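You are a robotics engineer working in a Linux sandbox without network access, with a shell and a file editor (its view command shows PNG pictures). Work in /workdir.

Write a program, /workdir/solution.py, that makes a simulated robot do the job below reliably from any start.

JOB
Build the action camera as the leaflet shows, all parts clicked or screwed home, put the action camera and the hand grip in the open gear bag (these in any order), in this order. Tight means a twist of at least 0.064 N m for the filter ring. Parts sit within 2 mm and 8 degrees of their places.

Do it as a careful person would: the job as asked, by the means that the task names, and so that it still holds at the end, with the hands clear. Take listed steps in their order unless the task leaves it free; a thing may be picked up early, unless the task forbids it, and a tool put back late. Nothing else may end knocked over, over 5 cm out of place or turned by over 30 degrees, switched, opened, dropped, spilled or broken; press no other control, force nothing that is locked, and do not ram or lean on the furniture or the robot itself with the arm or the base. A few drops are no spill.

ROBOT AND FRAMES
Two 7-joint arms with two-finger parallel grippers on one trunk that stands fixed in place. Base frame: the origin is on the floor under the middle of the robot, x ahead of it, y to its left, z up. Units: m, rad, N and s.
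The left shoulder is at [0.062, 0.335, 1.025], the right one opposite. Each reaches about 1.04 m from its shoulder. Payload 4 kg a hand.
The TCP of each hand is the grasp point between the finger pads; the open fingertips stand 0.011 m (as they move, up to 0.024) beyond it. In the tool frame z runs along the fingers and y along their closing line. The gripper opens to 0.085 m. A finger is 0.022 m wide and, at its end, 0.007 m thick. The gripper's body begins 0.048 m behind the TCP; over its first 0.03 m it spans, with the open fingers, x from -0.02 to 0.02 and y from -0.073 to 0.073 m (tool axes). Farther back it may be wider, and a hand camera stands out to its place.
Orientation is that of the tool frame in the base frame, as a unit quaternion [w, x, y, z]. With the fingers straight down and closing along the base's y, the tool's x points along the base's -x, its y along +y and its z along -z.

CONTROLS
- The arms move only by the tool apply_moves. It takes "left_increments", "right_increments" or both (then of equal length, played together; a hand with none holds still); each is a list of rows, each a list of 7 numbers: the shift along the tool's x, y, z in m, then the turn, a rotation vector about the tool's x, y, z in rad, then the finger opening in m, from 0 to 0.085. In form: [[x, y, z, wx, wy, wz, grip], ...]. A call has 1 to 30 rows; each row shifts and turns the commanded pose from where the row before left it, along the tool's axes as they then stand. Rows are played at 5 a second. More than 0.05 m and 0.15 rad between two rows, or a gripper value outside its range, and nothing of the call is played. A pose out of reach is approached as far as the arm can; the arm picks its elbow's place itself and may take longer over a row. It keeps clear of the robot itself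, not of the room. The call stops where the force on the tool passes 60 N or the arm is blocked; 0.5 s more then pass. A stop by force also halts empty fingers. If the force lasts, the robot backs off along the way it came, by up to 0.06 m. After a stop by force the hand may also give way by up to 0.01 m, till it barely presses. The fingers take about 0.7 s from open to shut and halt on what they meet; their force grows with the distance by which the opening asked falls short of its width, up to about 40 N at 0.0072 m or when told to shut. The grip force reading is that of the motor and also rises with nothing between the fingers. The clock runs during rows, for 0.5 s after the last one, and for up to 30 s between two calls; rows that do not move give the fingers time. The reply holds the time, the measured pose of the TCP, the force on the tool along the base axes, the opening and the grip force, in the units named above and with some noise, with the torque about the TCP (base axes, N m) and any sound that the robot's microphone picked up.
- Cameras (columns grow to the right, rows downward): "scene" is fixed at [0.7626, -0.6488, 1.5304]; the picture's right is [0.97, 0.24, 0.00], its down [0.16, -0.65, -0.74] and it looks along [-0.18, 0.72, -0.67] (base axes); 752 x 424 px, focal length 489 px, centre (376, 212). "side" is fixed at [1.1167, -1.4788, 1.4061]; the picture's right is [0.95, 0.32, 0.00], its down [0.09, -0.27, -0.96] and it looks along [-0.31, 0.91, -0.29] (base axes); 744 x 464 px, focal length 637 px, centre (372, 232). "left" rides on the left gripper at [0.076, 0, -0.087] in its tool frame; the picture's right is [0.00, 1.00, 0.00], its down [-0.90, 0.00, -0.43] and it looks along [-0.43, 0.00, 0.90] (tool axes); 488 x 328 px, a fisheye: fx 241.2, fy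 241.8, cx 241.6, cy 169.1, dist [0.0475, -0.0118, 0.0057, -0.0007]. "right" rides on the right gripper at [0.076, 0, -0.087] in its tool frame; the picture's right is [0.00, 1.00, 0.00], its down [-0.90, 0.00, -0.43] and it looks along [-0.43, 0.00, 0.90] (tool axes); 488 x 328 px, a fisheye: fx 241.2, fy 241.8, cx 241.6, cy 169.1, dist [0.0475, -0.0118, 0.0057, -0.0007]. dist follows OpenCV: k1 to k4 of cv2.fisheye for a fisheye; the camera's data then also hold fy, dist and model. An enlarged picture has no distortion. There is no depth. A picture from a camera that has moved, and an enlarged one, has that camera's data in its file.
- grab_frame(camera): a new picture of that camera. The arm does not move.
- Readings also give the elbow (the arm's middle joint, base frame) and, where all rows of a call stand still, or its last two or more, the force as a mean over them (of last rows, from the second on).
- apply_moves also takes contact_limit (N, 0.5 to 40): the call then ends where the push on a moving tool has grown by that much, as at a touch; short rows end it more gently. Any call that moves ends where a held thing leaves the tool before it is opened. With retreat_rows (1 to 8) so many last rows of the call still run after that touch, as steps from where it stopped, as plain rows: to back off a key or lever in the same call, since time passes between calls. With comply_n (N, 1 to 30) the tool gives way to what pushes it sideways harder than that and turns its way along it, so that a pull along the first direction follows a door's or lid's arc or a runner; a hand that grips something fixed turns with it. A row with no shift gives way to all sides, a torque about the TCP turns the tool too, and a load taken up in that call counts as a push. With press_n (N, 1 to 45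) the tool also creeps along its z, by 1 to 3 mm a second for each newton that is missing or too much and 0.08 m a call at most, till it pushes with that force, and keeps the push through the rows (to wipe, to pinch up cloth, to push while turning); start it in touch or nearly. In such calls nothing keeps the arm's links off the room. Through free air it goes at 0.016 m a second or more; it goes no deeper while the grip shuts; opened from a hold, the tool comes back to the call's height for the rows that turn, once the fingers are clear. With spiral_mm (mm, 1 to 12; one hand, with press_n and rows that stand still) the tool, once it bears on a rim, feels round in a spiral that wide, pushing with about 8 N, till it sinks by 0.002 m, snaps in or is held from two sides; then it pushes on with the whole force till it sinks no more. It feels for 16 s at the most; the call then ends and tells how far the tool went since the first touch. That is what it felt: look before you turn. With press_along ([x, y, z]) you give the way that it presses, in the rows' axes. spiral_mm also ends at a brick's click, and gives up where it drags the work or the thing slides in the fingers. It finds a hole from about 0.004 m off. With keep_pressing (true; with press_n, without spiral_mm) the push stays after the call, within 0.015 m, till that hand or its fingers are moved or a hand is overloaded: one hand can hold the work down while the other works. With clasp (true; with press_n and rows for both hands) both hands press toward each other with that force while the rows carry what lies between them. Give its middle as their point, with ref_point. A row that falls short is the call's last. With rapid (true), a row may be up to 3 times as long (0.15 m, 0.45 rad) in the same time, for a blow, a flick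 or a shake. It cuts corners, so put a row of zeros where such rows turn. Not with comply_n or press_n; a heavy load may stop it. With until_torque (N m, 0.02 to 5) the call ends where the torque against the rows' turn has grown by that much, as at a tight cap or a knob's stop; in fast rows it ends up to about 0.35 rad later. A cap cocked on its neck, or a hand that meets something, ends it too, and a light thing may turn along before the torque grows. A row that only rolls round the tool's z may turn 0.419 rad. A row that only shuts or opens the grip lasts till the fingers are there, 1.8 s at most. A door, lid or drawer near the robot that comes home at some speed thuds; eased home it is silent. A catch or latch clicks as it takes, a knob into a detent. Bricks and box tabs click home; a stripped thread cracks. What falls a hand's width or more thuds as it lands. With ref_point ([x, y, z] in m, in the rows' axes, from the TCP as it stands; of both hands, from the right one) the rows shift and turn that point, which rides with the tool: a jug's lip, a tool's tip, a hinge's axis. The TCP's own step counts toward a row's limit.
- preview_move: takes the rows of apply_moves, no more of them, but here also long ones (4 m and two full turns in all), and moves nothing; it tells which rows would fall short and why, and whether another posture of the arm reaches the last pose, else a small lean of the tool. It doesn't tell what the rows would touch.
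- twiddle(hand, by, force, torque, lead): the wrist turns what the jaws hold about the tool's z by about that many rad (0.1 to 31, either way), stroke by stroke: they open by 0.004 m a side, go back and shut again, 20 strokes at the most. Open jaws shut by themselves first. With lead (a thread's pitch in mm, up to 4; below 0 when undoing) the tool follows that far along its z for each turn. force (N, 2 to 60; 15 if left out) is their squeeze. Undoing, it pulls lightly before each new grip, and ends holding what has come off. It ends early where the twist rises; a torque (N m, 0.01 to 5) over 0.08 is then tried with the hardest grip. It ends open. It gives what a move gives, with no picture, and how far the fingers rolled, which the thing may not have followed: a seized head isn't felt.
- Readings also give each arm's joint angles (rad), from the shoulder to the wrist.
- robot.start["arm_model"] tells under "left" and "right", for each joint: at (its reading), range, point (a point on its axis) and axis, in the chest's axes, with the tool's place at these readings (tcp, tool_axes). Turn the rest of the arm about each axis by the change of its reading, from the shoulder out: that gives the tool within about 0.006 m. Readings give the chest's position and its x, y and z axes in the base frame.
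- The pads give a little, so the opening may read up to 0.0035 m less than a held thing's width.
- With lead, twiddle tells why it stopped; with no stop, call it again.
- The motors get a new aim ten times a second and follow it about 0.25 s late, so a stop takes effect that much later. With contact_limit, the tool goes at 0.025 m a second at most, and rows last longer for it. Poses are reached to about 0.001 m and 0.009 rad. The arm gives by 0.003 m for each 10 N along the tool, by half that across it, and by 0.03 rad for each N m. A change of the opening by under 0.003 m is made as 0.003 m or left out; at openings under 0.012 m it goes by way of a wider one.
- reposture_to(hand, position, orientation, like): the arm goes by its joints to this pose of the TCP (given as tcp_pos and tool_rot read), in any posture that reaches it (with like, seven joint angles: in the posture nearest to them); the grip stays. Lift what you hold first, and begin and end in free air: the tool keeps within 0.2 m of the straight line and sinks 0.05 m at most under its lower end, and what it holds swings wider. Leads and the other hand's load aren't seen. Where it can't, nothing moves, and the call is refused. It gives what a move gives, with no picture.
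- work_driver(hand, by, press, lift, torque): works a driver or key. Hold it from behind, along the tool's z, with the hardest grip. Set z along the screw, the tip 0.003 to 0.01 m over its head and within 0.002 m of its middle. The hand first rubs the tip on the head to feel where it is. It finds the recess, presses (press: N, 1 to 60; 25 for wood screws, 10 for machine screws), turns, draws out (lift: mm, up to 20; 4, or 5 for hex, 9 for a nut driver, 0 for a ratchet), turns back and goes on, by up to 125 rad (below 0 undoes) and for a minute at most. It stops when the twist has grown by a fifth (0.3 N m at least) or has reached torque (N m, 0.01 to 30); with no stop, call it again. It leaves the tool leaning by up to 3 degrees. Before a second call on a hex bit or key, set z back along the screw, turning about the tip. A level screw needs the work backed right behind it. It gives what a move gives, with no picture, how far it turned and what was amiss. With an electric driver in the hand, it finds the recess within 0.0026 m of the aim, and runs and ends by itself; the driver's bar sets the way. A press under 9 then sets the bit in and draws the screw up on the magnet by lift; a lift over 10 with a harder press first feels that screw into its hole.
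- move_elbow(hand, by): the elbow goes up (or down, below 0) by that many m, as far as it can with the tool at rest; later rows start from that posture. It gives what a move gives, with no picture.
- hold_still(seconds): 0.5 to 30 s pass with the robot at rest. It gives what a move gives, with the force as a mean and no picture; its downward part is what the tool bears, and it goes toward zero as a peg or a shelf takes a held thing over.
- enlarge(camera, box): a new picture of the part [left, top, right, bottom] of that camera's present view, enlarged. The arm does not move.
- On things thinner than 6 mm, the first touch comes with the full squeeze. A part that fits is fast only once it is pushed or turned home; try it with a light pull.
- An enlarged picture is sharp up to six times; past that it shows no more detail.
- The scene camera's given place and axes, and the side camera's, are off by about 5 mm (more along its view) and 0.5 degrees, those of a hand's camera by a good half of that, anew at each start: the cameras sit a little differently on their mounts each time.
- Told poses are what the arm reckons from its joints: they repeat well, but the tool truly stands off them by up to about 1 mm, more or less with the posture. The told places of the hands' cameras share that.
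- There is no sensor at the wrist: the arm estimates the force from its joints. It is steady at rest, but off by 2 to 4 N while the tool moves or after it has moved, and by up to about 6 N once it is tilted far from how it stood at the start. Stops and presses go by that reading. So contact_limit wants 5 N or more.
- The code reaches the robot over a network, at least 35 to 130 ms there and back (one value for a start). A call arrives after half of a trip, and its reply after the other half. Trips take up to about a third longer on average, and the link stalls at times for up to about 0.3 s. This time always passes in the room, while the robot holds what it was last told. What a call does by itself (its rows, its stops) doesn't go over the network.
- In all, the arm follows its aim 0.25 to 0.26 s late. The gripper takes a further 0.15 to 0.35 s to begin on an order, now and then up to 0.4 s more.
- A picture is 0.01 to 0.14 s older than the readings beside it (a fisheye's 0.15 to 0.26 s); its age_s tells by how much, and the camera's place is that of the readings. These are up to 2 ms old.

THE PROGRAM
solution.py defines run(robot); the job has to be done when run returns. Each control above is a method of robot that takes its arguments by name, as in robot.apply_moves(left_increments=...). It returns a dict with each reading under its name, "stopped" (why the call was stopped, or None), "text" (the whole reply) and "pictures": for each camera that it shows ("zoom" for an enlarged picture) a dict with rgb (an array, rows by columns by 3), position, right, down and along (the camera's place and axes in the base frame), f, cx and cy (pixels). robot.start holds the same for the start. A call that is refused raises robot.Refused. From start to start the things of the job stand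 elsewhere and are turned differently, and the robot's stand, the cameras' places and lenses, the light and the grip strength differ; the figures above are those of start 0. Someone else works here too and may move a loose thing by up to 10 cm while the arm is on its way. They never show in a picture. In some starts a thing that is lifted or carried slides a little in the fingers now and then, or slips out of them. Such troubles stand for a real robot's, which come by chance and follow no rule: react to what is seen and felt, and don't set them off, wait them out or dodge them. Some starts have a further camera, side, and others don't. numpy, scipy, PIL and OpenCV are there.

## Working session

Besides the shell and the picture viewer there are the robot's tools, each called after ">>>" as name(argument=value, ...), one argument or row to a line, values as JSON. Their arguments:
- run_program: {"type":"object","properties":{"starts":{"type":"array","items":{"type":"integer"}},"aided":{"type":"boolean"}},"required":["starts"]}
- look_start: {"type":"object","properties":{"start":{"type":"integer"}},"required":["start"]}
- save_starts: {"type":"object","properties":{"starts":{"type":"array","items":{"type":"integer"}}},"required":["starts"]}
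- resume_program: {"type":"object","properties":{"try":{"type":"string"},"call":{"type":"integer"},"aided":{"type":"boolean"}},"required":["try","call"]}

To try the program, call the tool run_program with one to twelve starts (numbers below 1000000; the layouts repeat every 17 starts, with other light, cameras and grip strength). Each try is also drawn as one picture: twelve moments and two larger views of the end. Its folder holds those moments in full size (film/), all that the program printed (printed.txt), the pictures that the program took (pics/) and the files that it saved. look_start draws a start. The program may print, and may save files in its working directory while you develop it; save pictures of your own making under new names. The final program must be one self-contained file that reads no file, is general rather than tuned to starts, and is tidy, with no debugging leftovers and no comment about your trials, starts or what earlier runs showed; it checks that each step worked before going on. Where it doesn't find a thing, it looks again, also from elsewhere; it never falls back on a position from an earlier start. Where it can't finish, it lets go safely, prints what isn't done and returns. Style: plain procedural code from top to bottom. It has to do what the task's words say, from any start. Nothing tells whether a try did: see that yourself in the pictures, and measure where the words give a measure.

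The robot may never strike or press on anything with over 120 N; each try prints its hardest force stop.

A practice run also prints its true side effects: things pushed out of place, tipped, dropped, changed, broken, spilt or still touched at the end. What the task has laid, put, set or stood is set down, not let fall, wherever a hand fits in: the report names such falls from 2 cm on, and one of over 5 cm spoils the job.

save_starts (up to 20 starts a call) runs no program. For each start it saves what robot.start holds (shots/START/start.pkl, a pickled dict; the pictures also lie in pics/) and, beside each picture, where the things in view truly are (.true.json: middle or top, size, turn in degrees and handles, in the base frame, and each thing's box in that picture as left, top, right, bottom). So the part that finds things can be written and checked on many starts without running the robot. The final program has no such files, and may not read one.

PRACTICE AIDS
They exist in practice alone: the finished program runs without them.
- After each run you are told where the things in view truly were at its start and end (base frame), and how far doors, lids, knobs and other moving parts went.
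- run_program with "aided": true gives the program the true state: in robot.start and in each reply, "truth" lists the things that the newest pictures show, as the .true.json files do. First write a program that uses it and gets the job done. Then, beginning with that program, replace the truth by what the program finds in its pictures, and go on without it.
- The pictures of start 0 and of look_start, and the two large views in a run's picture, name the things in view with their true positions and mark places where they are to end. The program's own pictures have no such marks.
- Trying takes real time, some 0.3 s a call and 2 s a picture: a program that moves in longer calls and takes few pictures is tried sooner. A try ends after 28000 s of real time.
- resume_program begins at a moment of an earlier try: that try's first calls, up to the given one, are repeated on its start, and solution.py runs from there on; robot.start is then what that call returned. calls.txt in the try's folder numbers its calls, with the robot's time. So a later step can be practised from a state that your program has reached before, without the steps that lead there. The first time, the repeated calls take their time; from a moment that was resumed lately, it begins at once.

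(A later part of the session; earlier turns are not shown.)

```bash
cd /workdir; ls -la src dev; wc -l src/*.py; cat dev/build.sh; cat dev/par.sh
```

```text
dev:
total 288
drwxr-xr-x 3 agent agent  4096 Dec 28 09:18 .
drwxr-xr-x 9 agent agent  4096 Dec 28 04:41 ..
-rw-r--r-- 1 agent agent  4080 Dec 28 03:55 ba.py
-rw-r--r-- 1 agent agent  2246 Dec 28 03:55 ba1.py
-rw-r--r-- 1 agent agent  3464 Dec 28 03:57 ba2.py
-rw-r--r-- 1 agent agent  1104 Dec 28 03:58 ba3.py
-rw-r--r-- 1 agent agent  3719 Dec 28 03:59 ba4.py
-rw-r--r-- 1 agent agent  1699 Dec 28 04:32 ba5.py
-rw-r--r-- 1 agent agent  1695 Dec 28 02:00 base0.py
-rw-r--r-- 1 agent agent  3929 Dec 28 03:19 base1.py
-rw-r--r-- 1 agent agent   267 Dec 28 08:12 build.sh
-rw-r--r-- 1 agent agent 25681 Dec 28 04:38 closeups.pkl
-rw-r--r-- 1 agent agent  1799 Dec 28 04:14 col1.py
-rw-r--r-- 1 agent agent   693 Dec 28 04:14 col2.py
-rw-r--r-- 1 agent agent  5930 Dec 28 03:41 collect.py
-rw-r--r-- 1 agent agent   521 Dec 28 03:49 data.py
-rw-r--r-- 1 agent agent   289 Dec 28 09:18 ed.py
-rw-r--r-- 1 agent agent  2138 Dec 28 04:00 lay.py
-rw-r--r-- 1 agent agent  7913 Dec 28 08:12 layer.py
-rw-r--r-- 1 agent agent  1269 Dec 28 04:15 m1.py
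-rw-r--r-- 1 agent agent  1222 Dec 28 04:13 m2.py
-rw-r--r-- 1 agent agent   884 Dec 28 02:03 mont.py
-rw-r--r-- 1 agent agent  3355 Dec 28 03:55 mounts.pkl
-rw-r--r-- 1 agent agent 18662 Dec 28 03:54 own.pkl
-rw-r--r-- 1 agent agent  1782 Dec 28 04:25 padcal.py
-rw-r--r-- 1 agent agent  6222 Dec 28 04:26 padmounts.pkl
-rw-r--r-- 1 agent agent  1076 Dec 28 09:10 paint1.py
-rw-r--r-- 1 agent agent   117 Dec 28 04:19 par.sh
-rw-r--r-- 1 agent agent   577 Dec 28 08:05 pb.py
-rw-r--r-- 1 agent agent  2392 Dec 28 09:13 plan1.py
-rw-r--r-- 1 agent agent  1478 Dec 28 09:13 plan2.py
-rw-r--r-- 1 agent agent   859 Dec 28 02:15 rect.py
-rw-r--r-- 1 agent agent  2640 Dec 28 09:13 route1.py
-rw-r--r-- 1 agent agent  1298 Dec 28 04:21 s1.py
-rw-r--r-- 1 agent agent   566 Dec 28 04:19 s2.py
-rw-r--r-- 1 agent agent  1764 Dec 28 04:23 s3.py
-rw-r--r-- 1 agent agent   860 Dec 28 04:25 s3r.py
-rw-r--r-- 1 agent agent   830 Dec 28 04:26 s4.py
-rw-r--r-- 1 agent agent  2153 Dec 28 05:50 see.py
-rw-r--r-- 1 agent agent   658 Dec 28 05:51 shelf.py
-rw-r--r-- 1 agent agent  1169 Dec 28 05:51 shelf2.py
drwxr-xr-x 2 agent agent  4096 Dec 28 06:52 src_017
-rw-r--r-- 1 agent agent  1030 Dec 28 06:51 stats.py
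-rw-r--r-- 1 agent agent  1011 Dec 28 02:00 t1.py
-rw-r--r-- 1 agent agent  1936 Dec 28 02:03 t2.py
-rw-r--r-- 1 agent agent  2120 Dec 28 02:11 t3.py
-rw-r--r-- 1 agent agent  2359 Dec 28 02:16 t4.py
-rw-r--r-- 1 agent agent  1845 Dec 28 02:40 t5.py
-rw-r--r-- 1 agent agent  1431 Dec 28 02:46 t6.py
-rw-r--r-- 1 agent agent  2618 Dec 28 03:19 t7.py
-rw-r--r-- 1 agent agent  1658 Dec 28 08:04 topview.py
-rw-r--r-- 1 agent agent  1272 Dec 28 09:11 tumble.py
-rw-r--r-- 1 agent agent  2062 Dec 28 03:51 v1.py
-rw-r--r-- 1 agent agent   523 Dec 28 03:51 v2.py
-rw-r--r-- 1 agent agent  2126 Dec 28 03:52 v3.py
-rw-r--r-- 1 agent agent   695 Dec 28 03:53 v4.py
-rw-r--r-- 1 agent agent  4338 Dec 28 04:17 vis.py
-rw-r--r-- 1 agent agent   729 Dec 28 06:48 wind.py

src:
total 104
drwxr-xr-x 2 agent agent  4096 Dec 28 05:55 .
drwxr-xr-x 9 agent agent  4096 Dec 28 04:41 ..
-rw-r--r-- 1 agent agent  2939 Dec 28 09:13 a_geom.py
-rw-r--r-- 1 agent agent  7137 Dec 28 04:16 b_shapes.py
-rw-r--r-- 1 agent agent  5693 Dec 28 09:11 c_parts.py
-rw-r--r-- 1 agent agent  4034 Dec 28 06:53 d_fit.py
-rw-r--r-- 1 agent agent  6580 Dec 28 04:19 e_search.py
-rw-r--r-- 1 agent agent  5733 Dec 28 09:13 f_find.py
-rw-r--r-- 1 agent agent  8736 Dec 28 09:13 g_move.py
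-rw-r--r-- 1 agent agent 13096 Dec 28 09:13 h_look.py
-rw-r--r-- 1 agent agent  6680 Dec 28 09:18 i_plan.py
-rw-r--r-- 1 agent agent  3929 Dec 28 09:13 j_handle.py
-rw-r--r-- 1 agent agent 11036 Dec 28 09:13 k_build.py
-rw-r--r-- 1 agent agent  3852 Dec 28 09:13 l_job.py
   92 src/a_geom.py
  135 src/b_shapes.py
   86 src/c_parts.py
   80 src/d_fit.py
  124 src/e_search.py
  119 src/f_find.py
  213 src/g_move.py
  243 src/h_look.py
  118 src/i_plan.py
  107 src/j_handle.py
  230 src/k_build.py
   91 src/l_job.py
 1638 total
cd /workdir
if [ "$1" = final ]; then cat src/[a-z]_*.py > solution.py; else cat src/[a-z]_*.py dev/layer.py > solution.py; echo "RESUME = '$1'" >> solution.py; echo "INJECT = ${INJECT:-None}" >> solution.py; fi
python3 -m py_compile solution.py && wc -l solution.py
(python3 $1 0 9 $2 $3 > /tmp/a.txt 2>&1 &  python3 $1 9 17 $2 $3 > /tmp/b.txt 2>&1; wait); cat /tmp/a.txt /tmp/b.txt
```

```bash
cd /workdir/src; cat a_geom.py b_shapes.py c_parts.py
```

```text
from functools import cache
from itertools import product

import cv2
import numpy as np
from scipy.spatial import cKDTree
from scipy.spatial.transform import Rotation

MM = 0.001
UP = np.array([0.0, 0.0, 1.0])
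HANDS = ("left", "right")
SHOULDER = {"left": np.array([0.062, 0.335, 1.025]), "right": np.array([0.062, -0.335, 1.025])}
UPPER_ARM, FOREARM, WRIST = 0.4208, 0.3143, 0.3095
OPEN = 0.085

state = {}


def shift(*xyz):
    pose = np.eye(4)
    pose[:3, 3] = np.ravel(xyz)
    return pose


def turn(*rotvec):
    pose = np.eye(4)
    pose[:3, :3] = cv2.Rodrigues(np.ravel(rotvec).astype(float))[0]
    return pose


def inverse(pose):
    return np.linalg.inv(pose)


def carry(pose, points):
    return points @ pose[:3, :3].T + pose[:3, 3]


def rotvec_of(pose):
    return Rotation.from_matrix(pose[:3, :3]).as_rotvec()


def unit(v):
    return v / np.maximum(np.linalg.norm(v, axis=-1, keepdims=True), 1e-12)


def wrap(angle):
    return (angle + np.pi) % (2 * np.pi) - np.pi


def swing(a, b):
    """Rotation vector of the shortest turn from direction a to direction b."""
    axis = np.cross(a, b)
    return unit(axis) * np.arctan2(np.linalg.norm(axis), a @ b)


def fingers_down(yaw):
    return turn(0, 0, yaw) @ np.diag([-1.0, 1.0, -1.0, 1.0])


def lean_and_yaw(tool):
    lean = swing(-UP, tool[:3, 2])
    upright = turn(-lean) @ tool
    return lean, np.arctan2(-upright[0, 1], upright[1, 1])


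def fingertip(opening):
    """How far the fingertips stand beyond the TCP."""
    return np.sqrt(0.05715**2 - (opening / 2 - 0.0055) ** 2) - 0.0326


def posture(hand, tool):
    """Stretch, bearing, downward wrist bend and wrist roll of the arm with its elbow up."""
    span = tool[:3, 3] - WRIST * tool[:3, 2] - SHOULDER[hand]
    stretch, bearing = np.linalg.norm(span), np.arctan2(span[1], span[0])
    inner = np.arccos(np.clip((stretch**2 + FOREARM**2 - UPPER_ARM**2) / (2 * stretch * FOREARM), -1, 1))
    slope = np.arcsin(span[2] / stretch) - inner
    outward = np.array([np.cos(bearing), np.sin(bearing), 0])
    x, y, _ = (np.cos(slope) * outward + np.sin(slope) * UP) @ tool[:3, :3]
    return stretch, bearing, slope - np.arctan2(tool[2, 2], outward @ tool[:3, 2]), np.arctan2(y, x)


def between(hand, start, goal, step=0.04, twist=0.13):
    """Tool poses along a straight line; the wrist rolls the way that avoids its stop."""
    (lean0, yaw0), (lean1, yaw1) = lean_and_yaw(start), lean_and_yaw(goal)
    (_, bearing0, _, roll0), (_, bearing1, _, roll1) = posture(hand, start), posture(hand, goal)
    guess = roll1 - roll0 + bearing1 - bearing0
    yaw = guess + wrap(yaw1 - yaw0 - guess)
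    way = goal[:3, 3] - start[:3, 3]
    count = int(max(np.linalg.norm(way) / step, np.hypot(yaw, np.linalg.norm(lean1 - lean0)) / twist)) + 1
    return [shift(start[:3, 3] + t * way) @ turn(lean0 + t * (lean1 - lean0)) @ fingers_down(yaw0 + t * yaw)
            for t in np.linspace(0, 1, count + 1)[1:]]


# ---------------------------------------------------------------- shapes
# A shape holds convex solids (rows of planes), edge samples (point, tangent, the normals of the two
# faces that meet there, 1 if seen only as an outline) and paint samples (point, normal, colour).

# Ranges of log(red / green), log(blue / green) and brightness, where the board's mat is neutral.
COLOURS = {"dark": ((-0.15, 0.04), (0.0, 0.25), (0, 0.48)), "grey": ((-0.12, 0.0), (0.06, 0.2), (0.2, 1.1)),
           "white": ((-0.1, 0.02), (0.03, 0.2), (0.5, 9)), "blue": ((-0.8, 0.0), (0.24, 1.3), (0, 1.2)),
           "orange": ((0.3, 0.9), (-1.5, -0.1), (0.2, 9)), "teal": ((-2.5, -0.3), (-0.1, 0.3), (0.1, 9)),
           "red": ((0.45, 2.5), (-0.25, 0.25), (0.15, 9)), "yellow": ((0.15, 0.5), (-3, -0.8), (0.1, 9)),
           "pale": ((-0.05, 0.03), (-0.04, 0.05), (0.3, 9)), "wood": ((0.05, 0.22), (-0.5, -0.09), (0.3, 9))}


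def oblong(length, width, cut=(0, 0), x=0.0, y=0.0):
    a, b = length / 2, width / 2
    half = [(a, -b), (a, b)] if not cut[0] else [(a - cut[0], -b), (a, cut[1] - b), (a, b - cut[1]), (a - cut[0], b)]
    return np.vstack([half, -np.array(half)]) + (x, y)


def circle(diameter, x=0.0, y=0.0, count=24):
    angle = np.arange(count) * 2 * np.pi / count
    return np.c_[np.cos(angle), np.sin(angle)] * diameter / 2 / np.cos(np.pi / count) + (x, y)


def edge_samples(a, b, normal_a, normal_b, spacing, outline_only=False):
    count = max(1, int(np.linalg.norm(b - a) / spacing))
    points = a + np.outer((np.arange(count) + 0.5) / count, b - a)
    return np.hstack([points * MM, np.tile([*unit(b - a), *normal_a, *normal_b, outline_only], (count, 1))])


def paint_samples(corners, normal, colour, spacing):
    middle, sides = corners.mean(0), np.roll(corners, -1, 0) - corners
    count = int(np.linalg.norm(corners - middle, axis=1).max() / spacing)
    a, b = np.mgrid[-count:count + 1, -count:count + 1].reshape(2, -1, 1) * spacing
    points = middle + a * unit(sides[0]) + b * np.cross(normal, unit(sides[0]))
    inward = unit(np.cross(normal, sides))
    depth = (points @ inward.T - (corners * inward).sum(1)).min(1)
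    points = points[depth >= min(depth.max() - 1e-6, spacing / 3)]
    return np.hstack([points * MM, np.tile([*normal, list(COLOURS).index(colour)], (len(points), 1))])


def block(outline, levels, colour="dark", spacing=2.0):
    """A convex upright solid. A level is a height, or a height and how far the outline is set in there."""
    outward = unit(np.roll(outline, -1, 0) - outline)[:, ::-1] * (1, -1)
    mitre = outward + np.roll(outward, 1, 0)
    mitre /= (mitre * outward).sum(1, keepdims=True)
    levels = [level if isinstance(level, tuple) else (level, 0) for level in levels]
    loops = [np.c_[outline - inset * mitre, np.full(len(outline), z)] for z, inset in levels]
    bands = [unit(np.cross(np.roll(a, -1, 0) - a, b - a)) for a, b in zip(loops, loops[1:])]
    faces = [np.tile(-UP, (len(outline), 1)), *bands, np.tile(UP, (len(outline), 1))]
    edges = []
    paint = [paint_samples(loops[0][::-1], -UP, colour, 2 * spacing), paint_samples(loops[-1], UP, colour, 2 * spacing)]
    for i in range(len(outline)):
        j = (i + 1) % len(outline)
        for k, loop in enumerate(loops):
            edges.append(edge_samples(loop[i], loop[j], faces[k][i], faces[k + 1][i], spacing))
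        for low, high, band in zip(loops, loops[1:], bands):
            if high[0, 2] - low[0, 2] > 1.5 * spacing:
                edges.append(edge_samples(low[j], high[j], band[i], band[j], spacing, len(outline) > 8))
                paint.append(paint_samples(np.array([low[i], low[j], high[j], high[i]]), band[i], colour, 3 * spacing))
    planes = [np.c_[band, (band * loop).sum(1) * MM] for band, loop in zip(bands, loops)]
    planes = np.vstack([*planes, [*-UP, -levels[0][0] * MM], [*UP, levels[-1][0] * MM]])
    return {"solids": [planes], "edges": np.vstack(edges), "paint": np.vstack(paint)}


def mark(outline, z, colour=None, spacing=2.0):
    """An outline drawn on an upward face; of two corners, a line."""
    corners = np.c_[outline, np.full(len(outline), z)]
    ends = np.roll(corners, -1, 0) if len(corners) > 2 else corners[1:]
    edges = [edge_samples(a, b, UP, UP, spacing) for a, b in zip(corners, ends)]
    paint = paint_samples(corners, UP, colour, 2 * spacing) if colour else np.zeros((0, 7))
    return {"solids": [], "edges": np.vstack(edges), "paint": paint}


def moved(pose, shape):
    spin, edges, paint = pose[:3, :3].T, shape["edges"].copy(), shape["paint"].copy()
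    edges[:, :3], paint[:, :3] = carry(pose, edges[:, :3]), carry(pose, paint[:, :3])
    edges[:, 3:12] = (edges[:, 3:12].reshape(-1, 3) @ spin).reshape(-1, 9)
    paint[:, 3:6] = paint[:, 3:6] @ spin
    solids = [np.c_[s[:, :3] @ spin, s[:, 3] + s[:, :3] @ spin @ pose[:3, 3]] for s in shape["solids"]]
    return {"solids": solids, "edges": edges, "paint": paint}


def joined(*shapes, overlap=3.0):
    """One shape of several; later paint covers the earlier paint that lies within overlap of it."""
    paint = shapes[0]["paint"]
    for shape in shapes[1:]:
        apart = cKDTree(shape["paint"][:, :3]).query(paint[:, :3])[0]
        paint = np.vstack([paint[apart > overlap * MM], shape["paint"]])
    return {"solids": [solid for shape in shapes for solid in shape["solids"]],
            "edges": np.vstack([shape["edges"] for shape in shapes]), "paint": paint}


def crossing(points, ways, planes, margin=0.0):
    """At what shares of their ways the points enter and leave a solid that is grown by margin."""
    outside = points @ planes[:, :3].T - planes[:, 3] - margin
    rate = ways @ planes[:, :3].T
    share = -outside / np.where(rate == 0, 1e-12, rate)
    return np.where(rate < 0, share, 0).max(1).clip(0), np.where(rate >= 0, share, 1).min(1)


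def hidden(points, eye, solids, margin=0.0):
    """Which points have a solid between them and the eye."""
    result = np.zeros(len(points), bool)
    for planes in solids:
        result |= np.less(*crossing(points, eye - points, planes, margin))
    return result


def exposed(shape):
    """The shape without the samples that can't be seen from above."""
    eyes = np.c_[circle(0.3, count=8), np.full(8, 0.2)]
    covered = {key: np.all([hidden(shape[key][:, :3], eye, shape["solids"], -0.15 * MM) for eye in eyes], 0)
               for key in ("edges", "paint")}
    return dict(shape, **{key: shape[key][~covered[key]] for key in covered})


def visible_edges(shape, eye):
    edges = shape["edges"]
    ray = unit(eye - edges[:, :3])
    a, b = (ray * edges[:, 6:9]).sum(1), (ray * edges[:, 9:12]).sum(1)
    # Beside a face seen almost edge-on, only its outer border can be told.
    crease = np.minimum(a, b) > 0.06
    outline = (a * b < 0) & (np.maximum(a, b) > 0)
    edges = edges[outline | (crease & (edges[:, 12] == 0))]
    return edges[~hidden(edges[:, :3], eye, shape["solids"], -0.15 * MM)]


def points_of(shape):
    return np.vstack([shape["edges"][:, :3], shape["paint"][:, :3]])


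def middle_of(shape):
    return (shape["edges"][:, :3].min(0) + shape["edges"][:, :3].max(0)) / 2


# ---------------------------------------------------------------- the things of the job
# Each stands on its origin. Their sizes are given in mm.

def line(a, b, z, spacing=2.0):
    return mark(np.array([a, b]), z, None, spacing)


TABLE = 0.74
CASE = oblong(73.7, 47.7, (6.6, 4.4))
LENS_X, BATTERY_X, POST_X, SLOT_X = -15.5, 13.95, 20.0, 29.0

SHAPES = {
    "body": joined(
        dict(block(CASE, [0.7, 14]), solids=block(CASE, [0, 13])["solids"]),
        mark(oblong(8.64, 41.46, x=29.4), 13, "grey", 1.5), mark(oblong(3.04, 33.05, x=SLOT_X), 13, "dark", 1.5),
        line((-34.13, -13.8), (-34.13, 13.8), 14), *[line((x, -20.5), (x, 20.5), 13) for x in (3.2, 5.8, 22.17)],
        *[line((-34.13, 13.8 * side), (-16.8, 21.16 * side), 14) for side in (1, -1)],
        *[line((-16.8, 21.16 * side), (22, 21.16 * side), 14) for side in (1, -1)], overlap=2),
    "memory card": joined(block(oblong(2.15, 32), [0, 24], "blue", 1.0), *[
        moved(turn(0, 0, side) @ turn(0, np.pi / 2, 0), mark(oblong(9.4, 22.1, x=-16.3), 1.08, "pale", 1.0))
        for side in (0, np.pi)], overlap=1.9),
    "battery": joined(block(oblong(15, 40.6), [(0, 0.8), 0.8, 24], "orange", 1.5), mark(oblong(10.1, 24.1), 24.2, "white", 1.5), overlap=2),
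    "lens module": joined(block(oblong(36.1, 41.1), [(0, 0.9), 0.9, 24], "grey"), block(circle(18.8), [24, 34.85, (36, 0.96)]),
                          mark(circle(14), 36.2, "blue")),
    "front cover": joined(block(oblong(74.1, 48.2, (6.8, 4.5)), [0, (17, 0.28)], "teal"), mark(circle(20.9, LENS_X), 17),
                          block(circle(5.45, POST_X, count=12), [17, 21.1, (22.1, 1)])),
    "filter ring": joined(block(circle(28.6), [0, (10, 0.35)], "white", 1.2), mark(circle(21), 9.9, "blue", 1.2), overlap=2),
    "lens cap": block(circle(35.4), [0, 8.5, (10, 1.15)], "dark", 1.5),
    "shutter cap": joined(block(circle(13.57), [0, 7.74, (9, 1.19)], "red", 1.0),
                          moved(turn(np.pi, 0, 0), mark(circle(6.3), 0, "dark", 0.8)), overlap=0),
    "hand grip": joined(block(circle(33.3), [2, 19]), block(circle(33), [19, (60, 1.3)], "yellow"),
                        block(circle(33), [(60, 1.3), 80], "yellow"), block(circle(33.8), [80, 90, (93.8, 7)]),
                        block(circle(5.85, count=12), [93.8, 99], "white")),
    "holder": joined(block(oblong(13.7, 41.65), [0, 8.85], "wood"), mark(oblong(3.7, 33.7), 8.85)),
    "board": exposed(joined(dict(mark(oblong(560, 250), 0, "wood", 10), edges=np.zeros((0, 13))),
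                            block(oblong(500, 190), [0, 9], "wood", 10), mark(oblong(490, 182), 9, "pale", 10), overlap=15)),
    "leaflet": moved(turn(np.pi / 3, 0, 0), joined(
        dict(mark(oblong(422, 304, y=154), 0, "pale", 10), solids=block(oblong(422, 304, y=154), [-4, 0], "pale", 50)["solids"]),
        *[line((-203, y), (203, y), 0, 10) for y in (98, 187, 274)],
        mark(oblong(106, 68, (8, 6), 100, 48), 0, "teal", 4), mark(circle(48, 78, 48), 0, "dark", 4),
        mark(oblong(70, 24, x=-103, y=52), 0, "teal", 4), overlap=8)),
    "bag": dict(joined(block(oblong(161, 111), [0, (122, -3)], "pale", 6), *[
        moved(turn(np.pi / 2 * side, 0, 0), mark(oblong(150, 5, y=113 * side), -58, "orange", 3)) for side in (1, -1)]),
        solids=[block(wall, [0, top], spacing=50)["solids"][0] for wall, top in (
            (oblong(170, 8, y=57), 125), (oblong(170, 8, y=-57), 125), (oblong(8, 120, x=82), 125),
            (oblong(8, 120, x=-82), 125), (oblong(160, 110), 1))]),
}
CARD_IN_HOLDER = joined(SHAPES["holder"], SHAPES["memory card"])
FURNITURE = ("board", "leaflet", "bag")
LOOSE = ("hand grip", "front cover", "body", "battery", "lens module", "filter ring", "memory card", "lens cap", "shutter cap")
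ROUND = ("filter ring", "lens cap", "shutter cap", "hand grip")
# The turns about its upright after which a thing looks and fits the same.
SAME = {"memory card": 2, "battery": 2, "lens module": 2, "board": 2, "bag": 2}


def pads_shape(opening):
    """The two finger pads in the tool's frame."""
    arc = np.linspace(0, np.pi / 2, 5)
    corner = np.c_[6.07 + 4.9 * np.cos(arc), 4.9 * np.sin(arc) - 4.9]
    pad = block(np.vstack([(-10.97, -37.42), (10.97, -37.42), corner, corner[::-1] * (-1, 1)]), [0, 5.06, 6.61], "dark", 1.0)
    x, y, z = pad["edges"][:, :3].T / MM
    pad["edges"] = pad["edges"][(y > -37.4) | (z > 5) | (abs(x) > 10.9)]
    pad = moved(shift(0, opening / 2 + 6.61 * MM, fingertip(opening)) @ turn(np.pi / 2, 0, 0), pad)
    return joined(pad, moved(turn(0, 0, np.pi), pad), overlap=0)


@cache
def fingers_shape(opening):
    """The pads, and what carries them."""
    half, tip = opening / 2 / MM, fingertip(opening) / MM
    links = np.float32([(half + 1, tip - 42), (half + 12, tip - 38), (half + 31, tip - 46),
                        (62 + half / 6, tip - 88 - min(half / 2, 12)), (62 + half / 6, -95), (8, -95)])
    finger = moved(turn(np.full(3, 2 * np.pi / 3**1.5)), joined(
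        block(oblong(7.4, 33.5, x=half + 10.3, y=tip - 23.25), [-7.5, 7.5]),
        block(cv2.convexHull(links)[:, 0].astype(float), [-18, 18], spacing=3), overlap=0))
    return joined(pads_shape(opening), finger, moved(turn(0, 0, np.pi), finger), overlap=0)


PALM = joined(
    block(oblong(40, 74), [-104, -48], spacing=4), block(circle(76, count=12), [-330, -104], spacing=6),
    block(oblong(23, 33, x=-41.5), [-121, -85], spacing=3), block(oblong(44, 88, x=55), [-165, -141], spacing=5),
    block(oblong(40, 12, x=55), [-125, -104], spacing=4),
    moved(shift(0.0816, 0, -0.1) @ turn(0, -0.445, 0), block(oblong(24, 32), [-12, 12], spacing=3)), overlap=0)
MOUNT = shift(0.076, 0, -0.087) @ turn(0, -0.445, 0) @ turn(0, 0, np.pi / 2)
```

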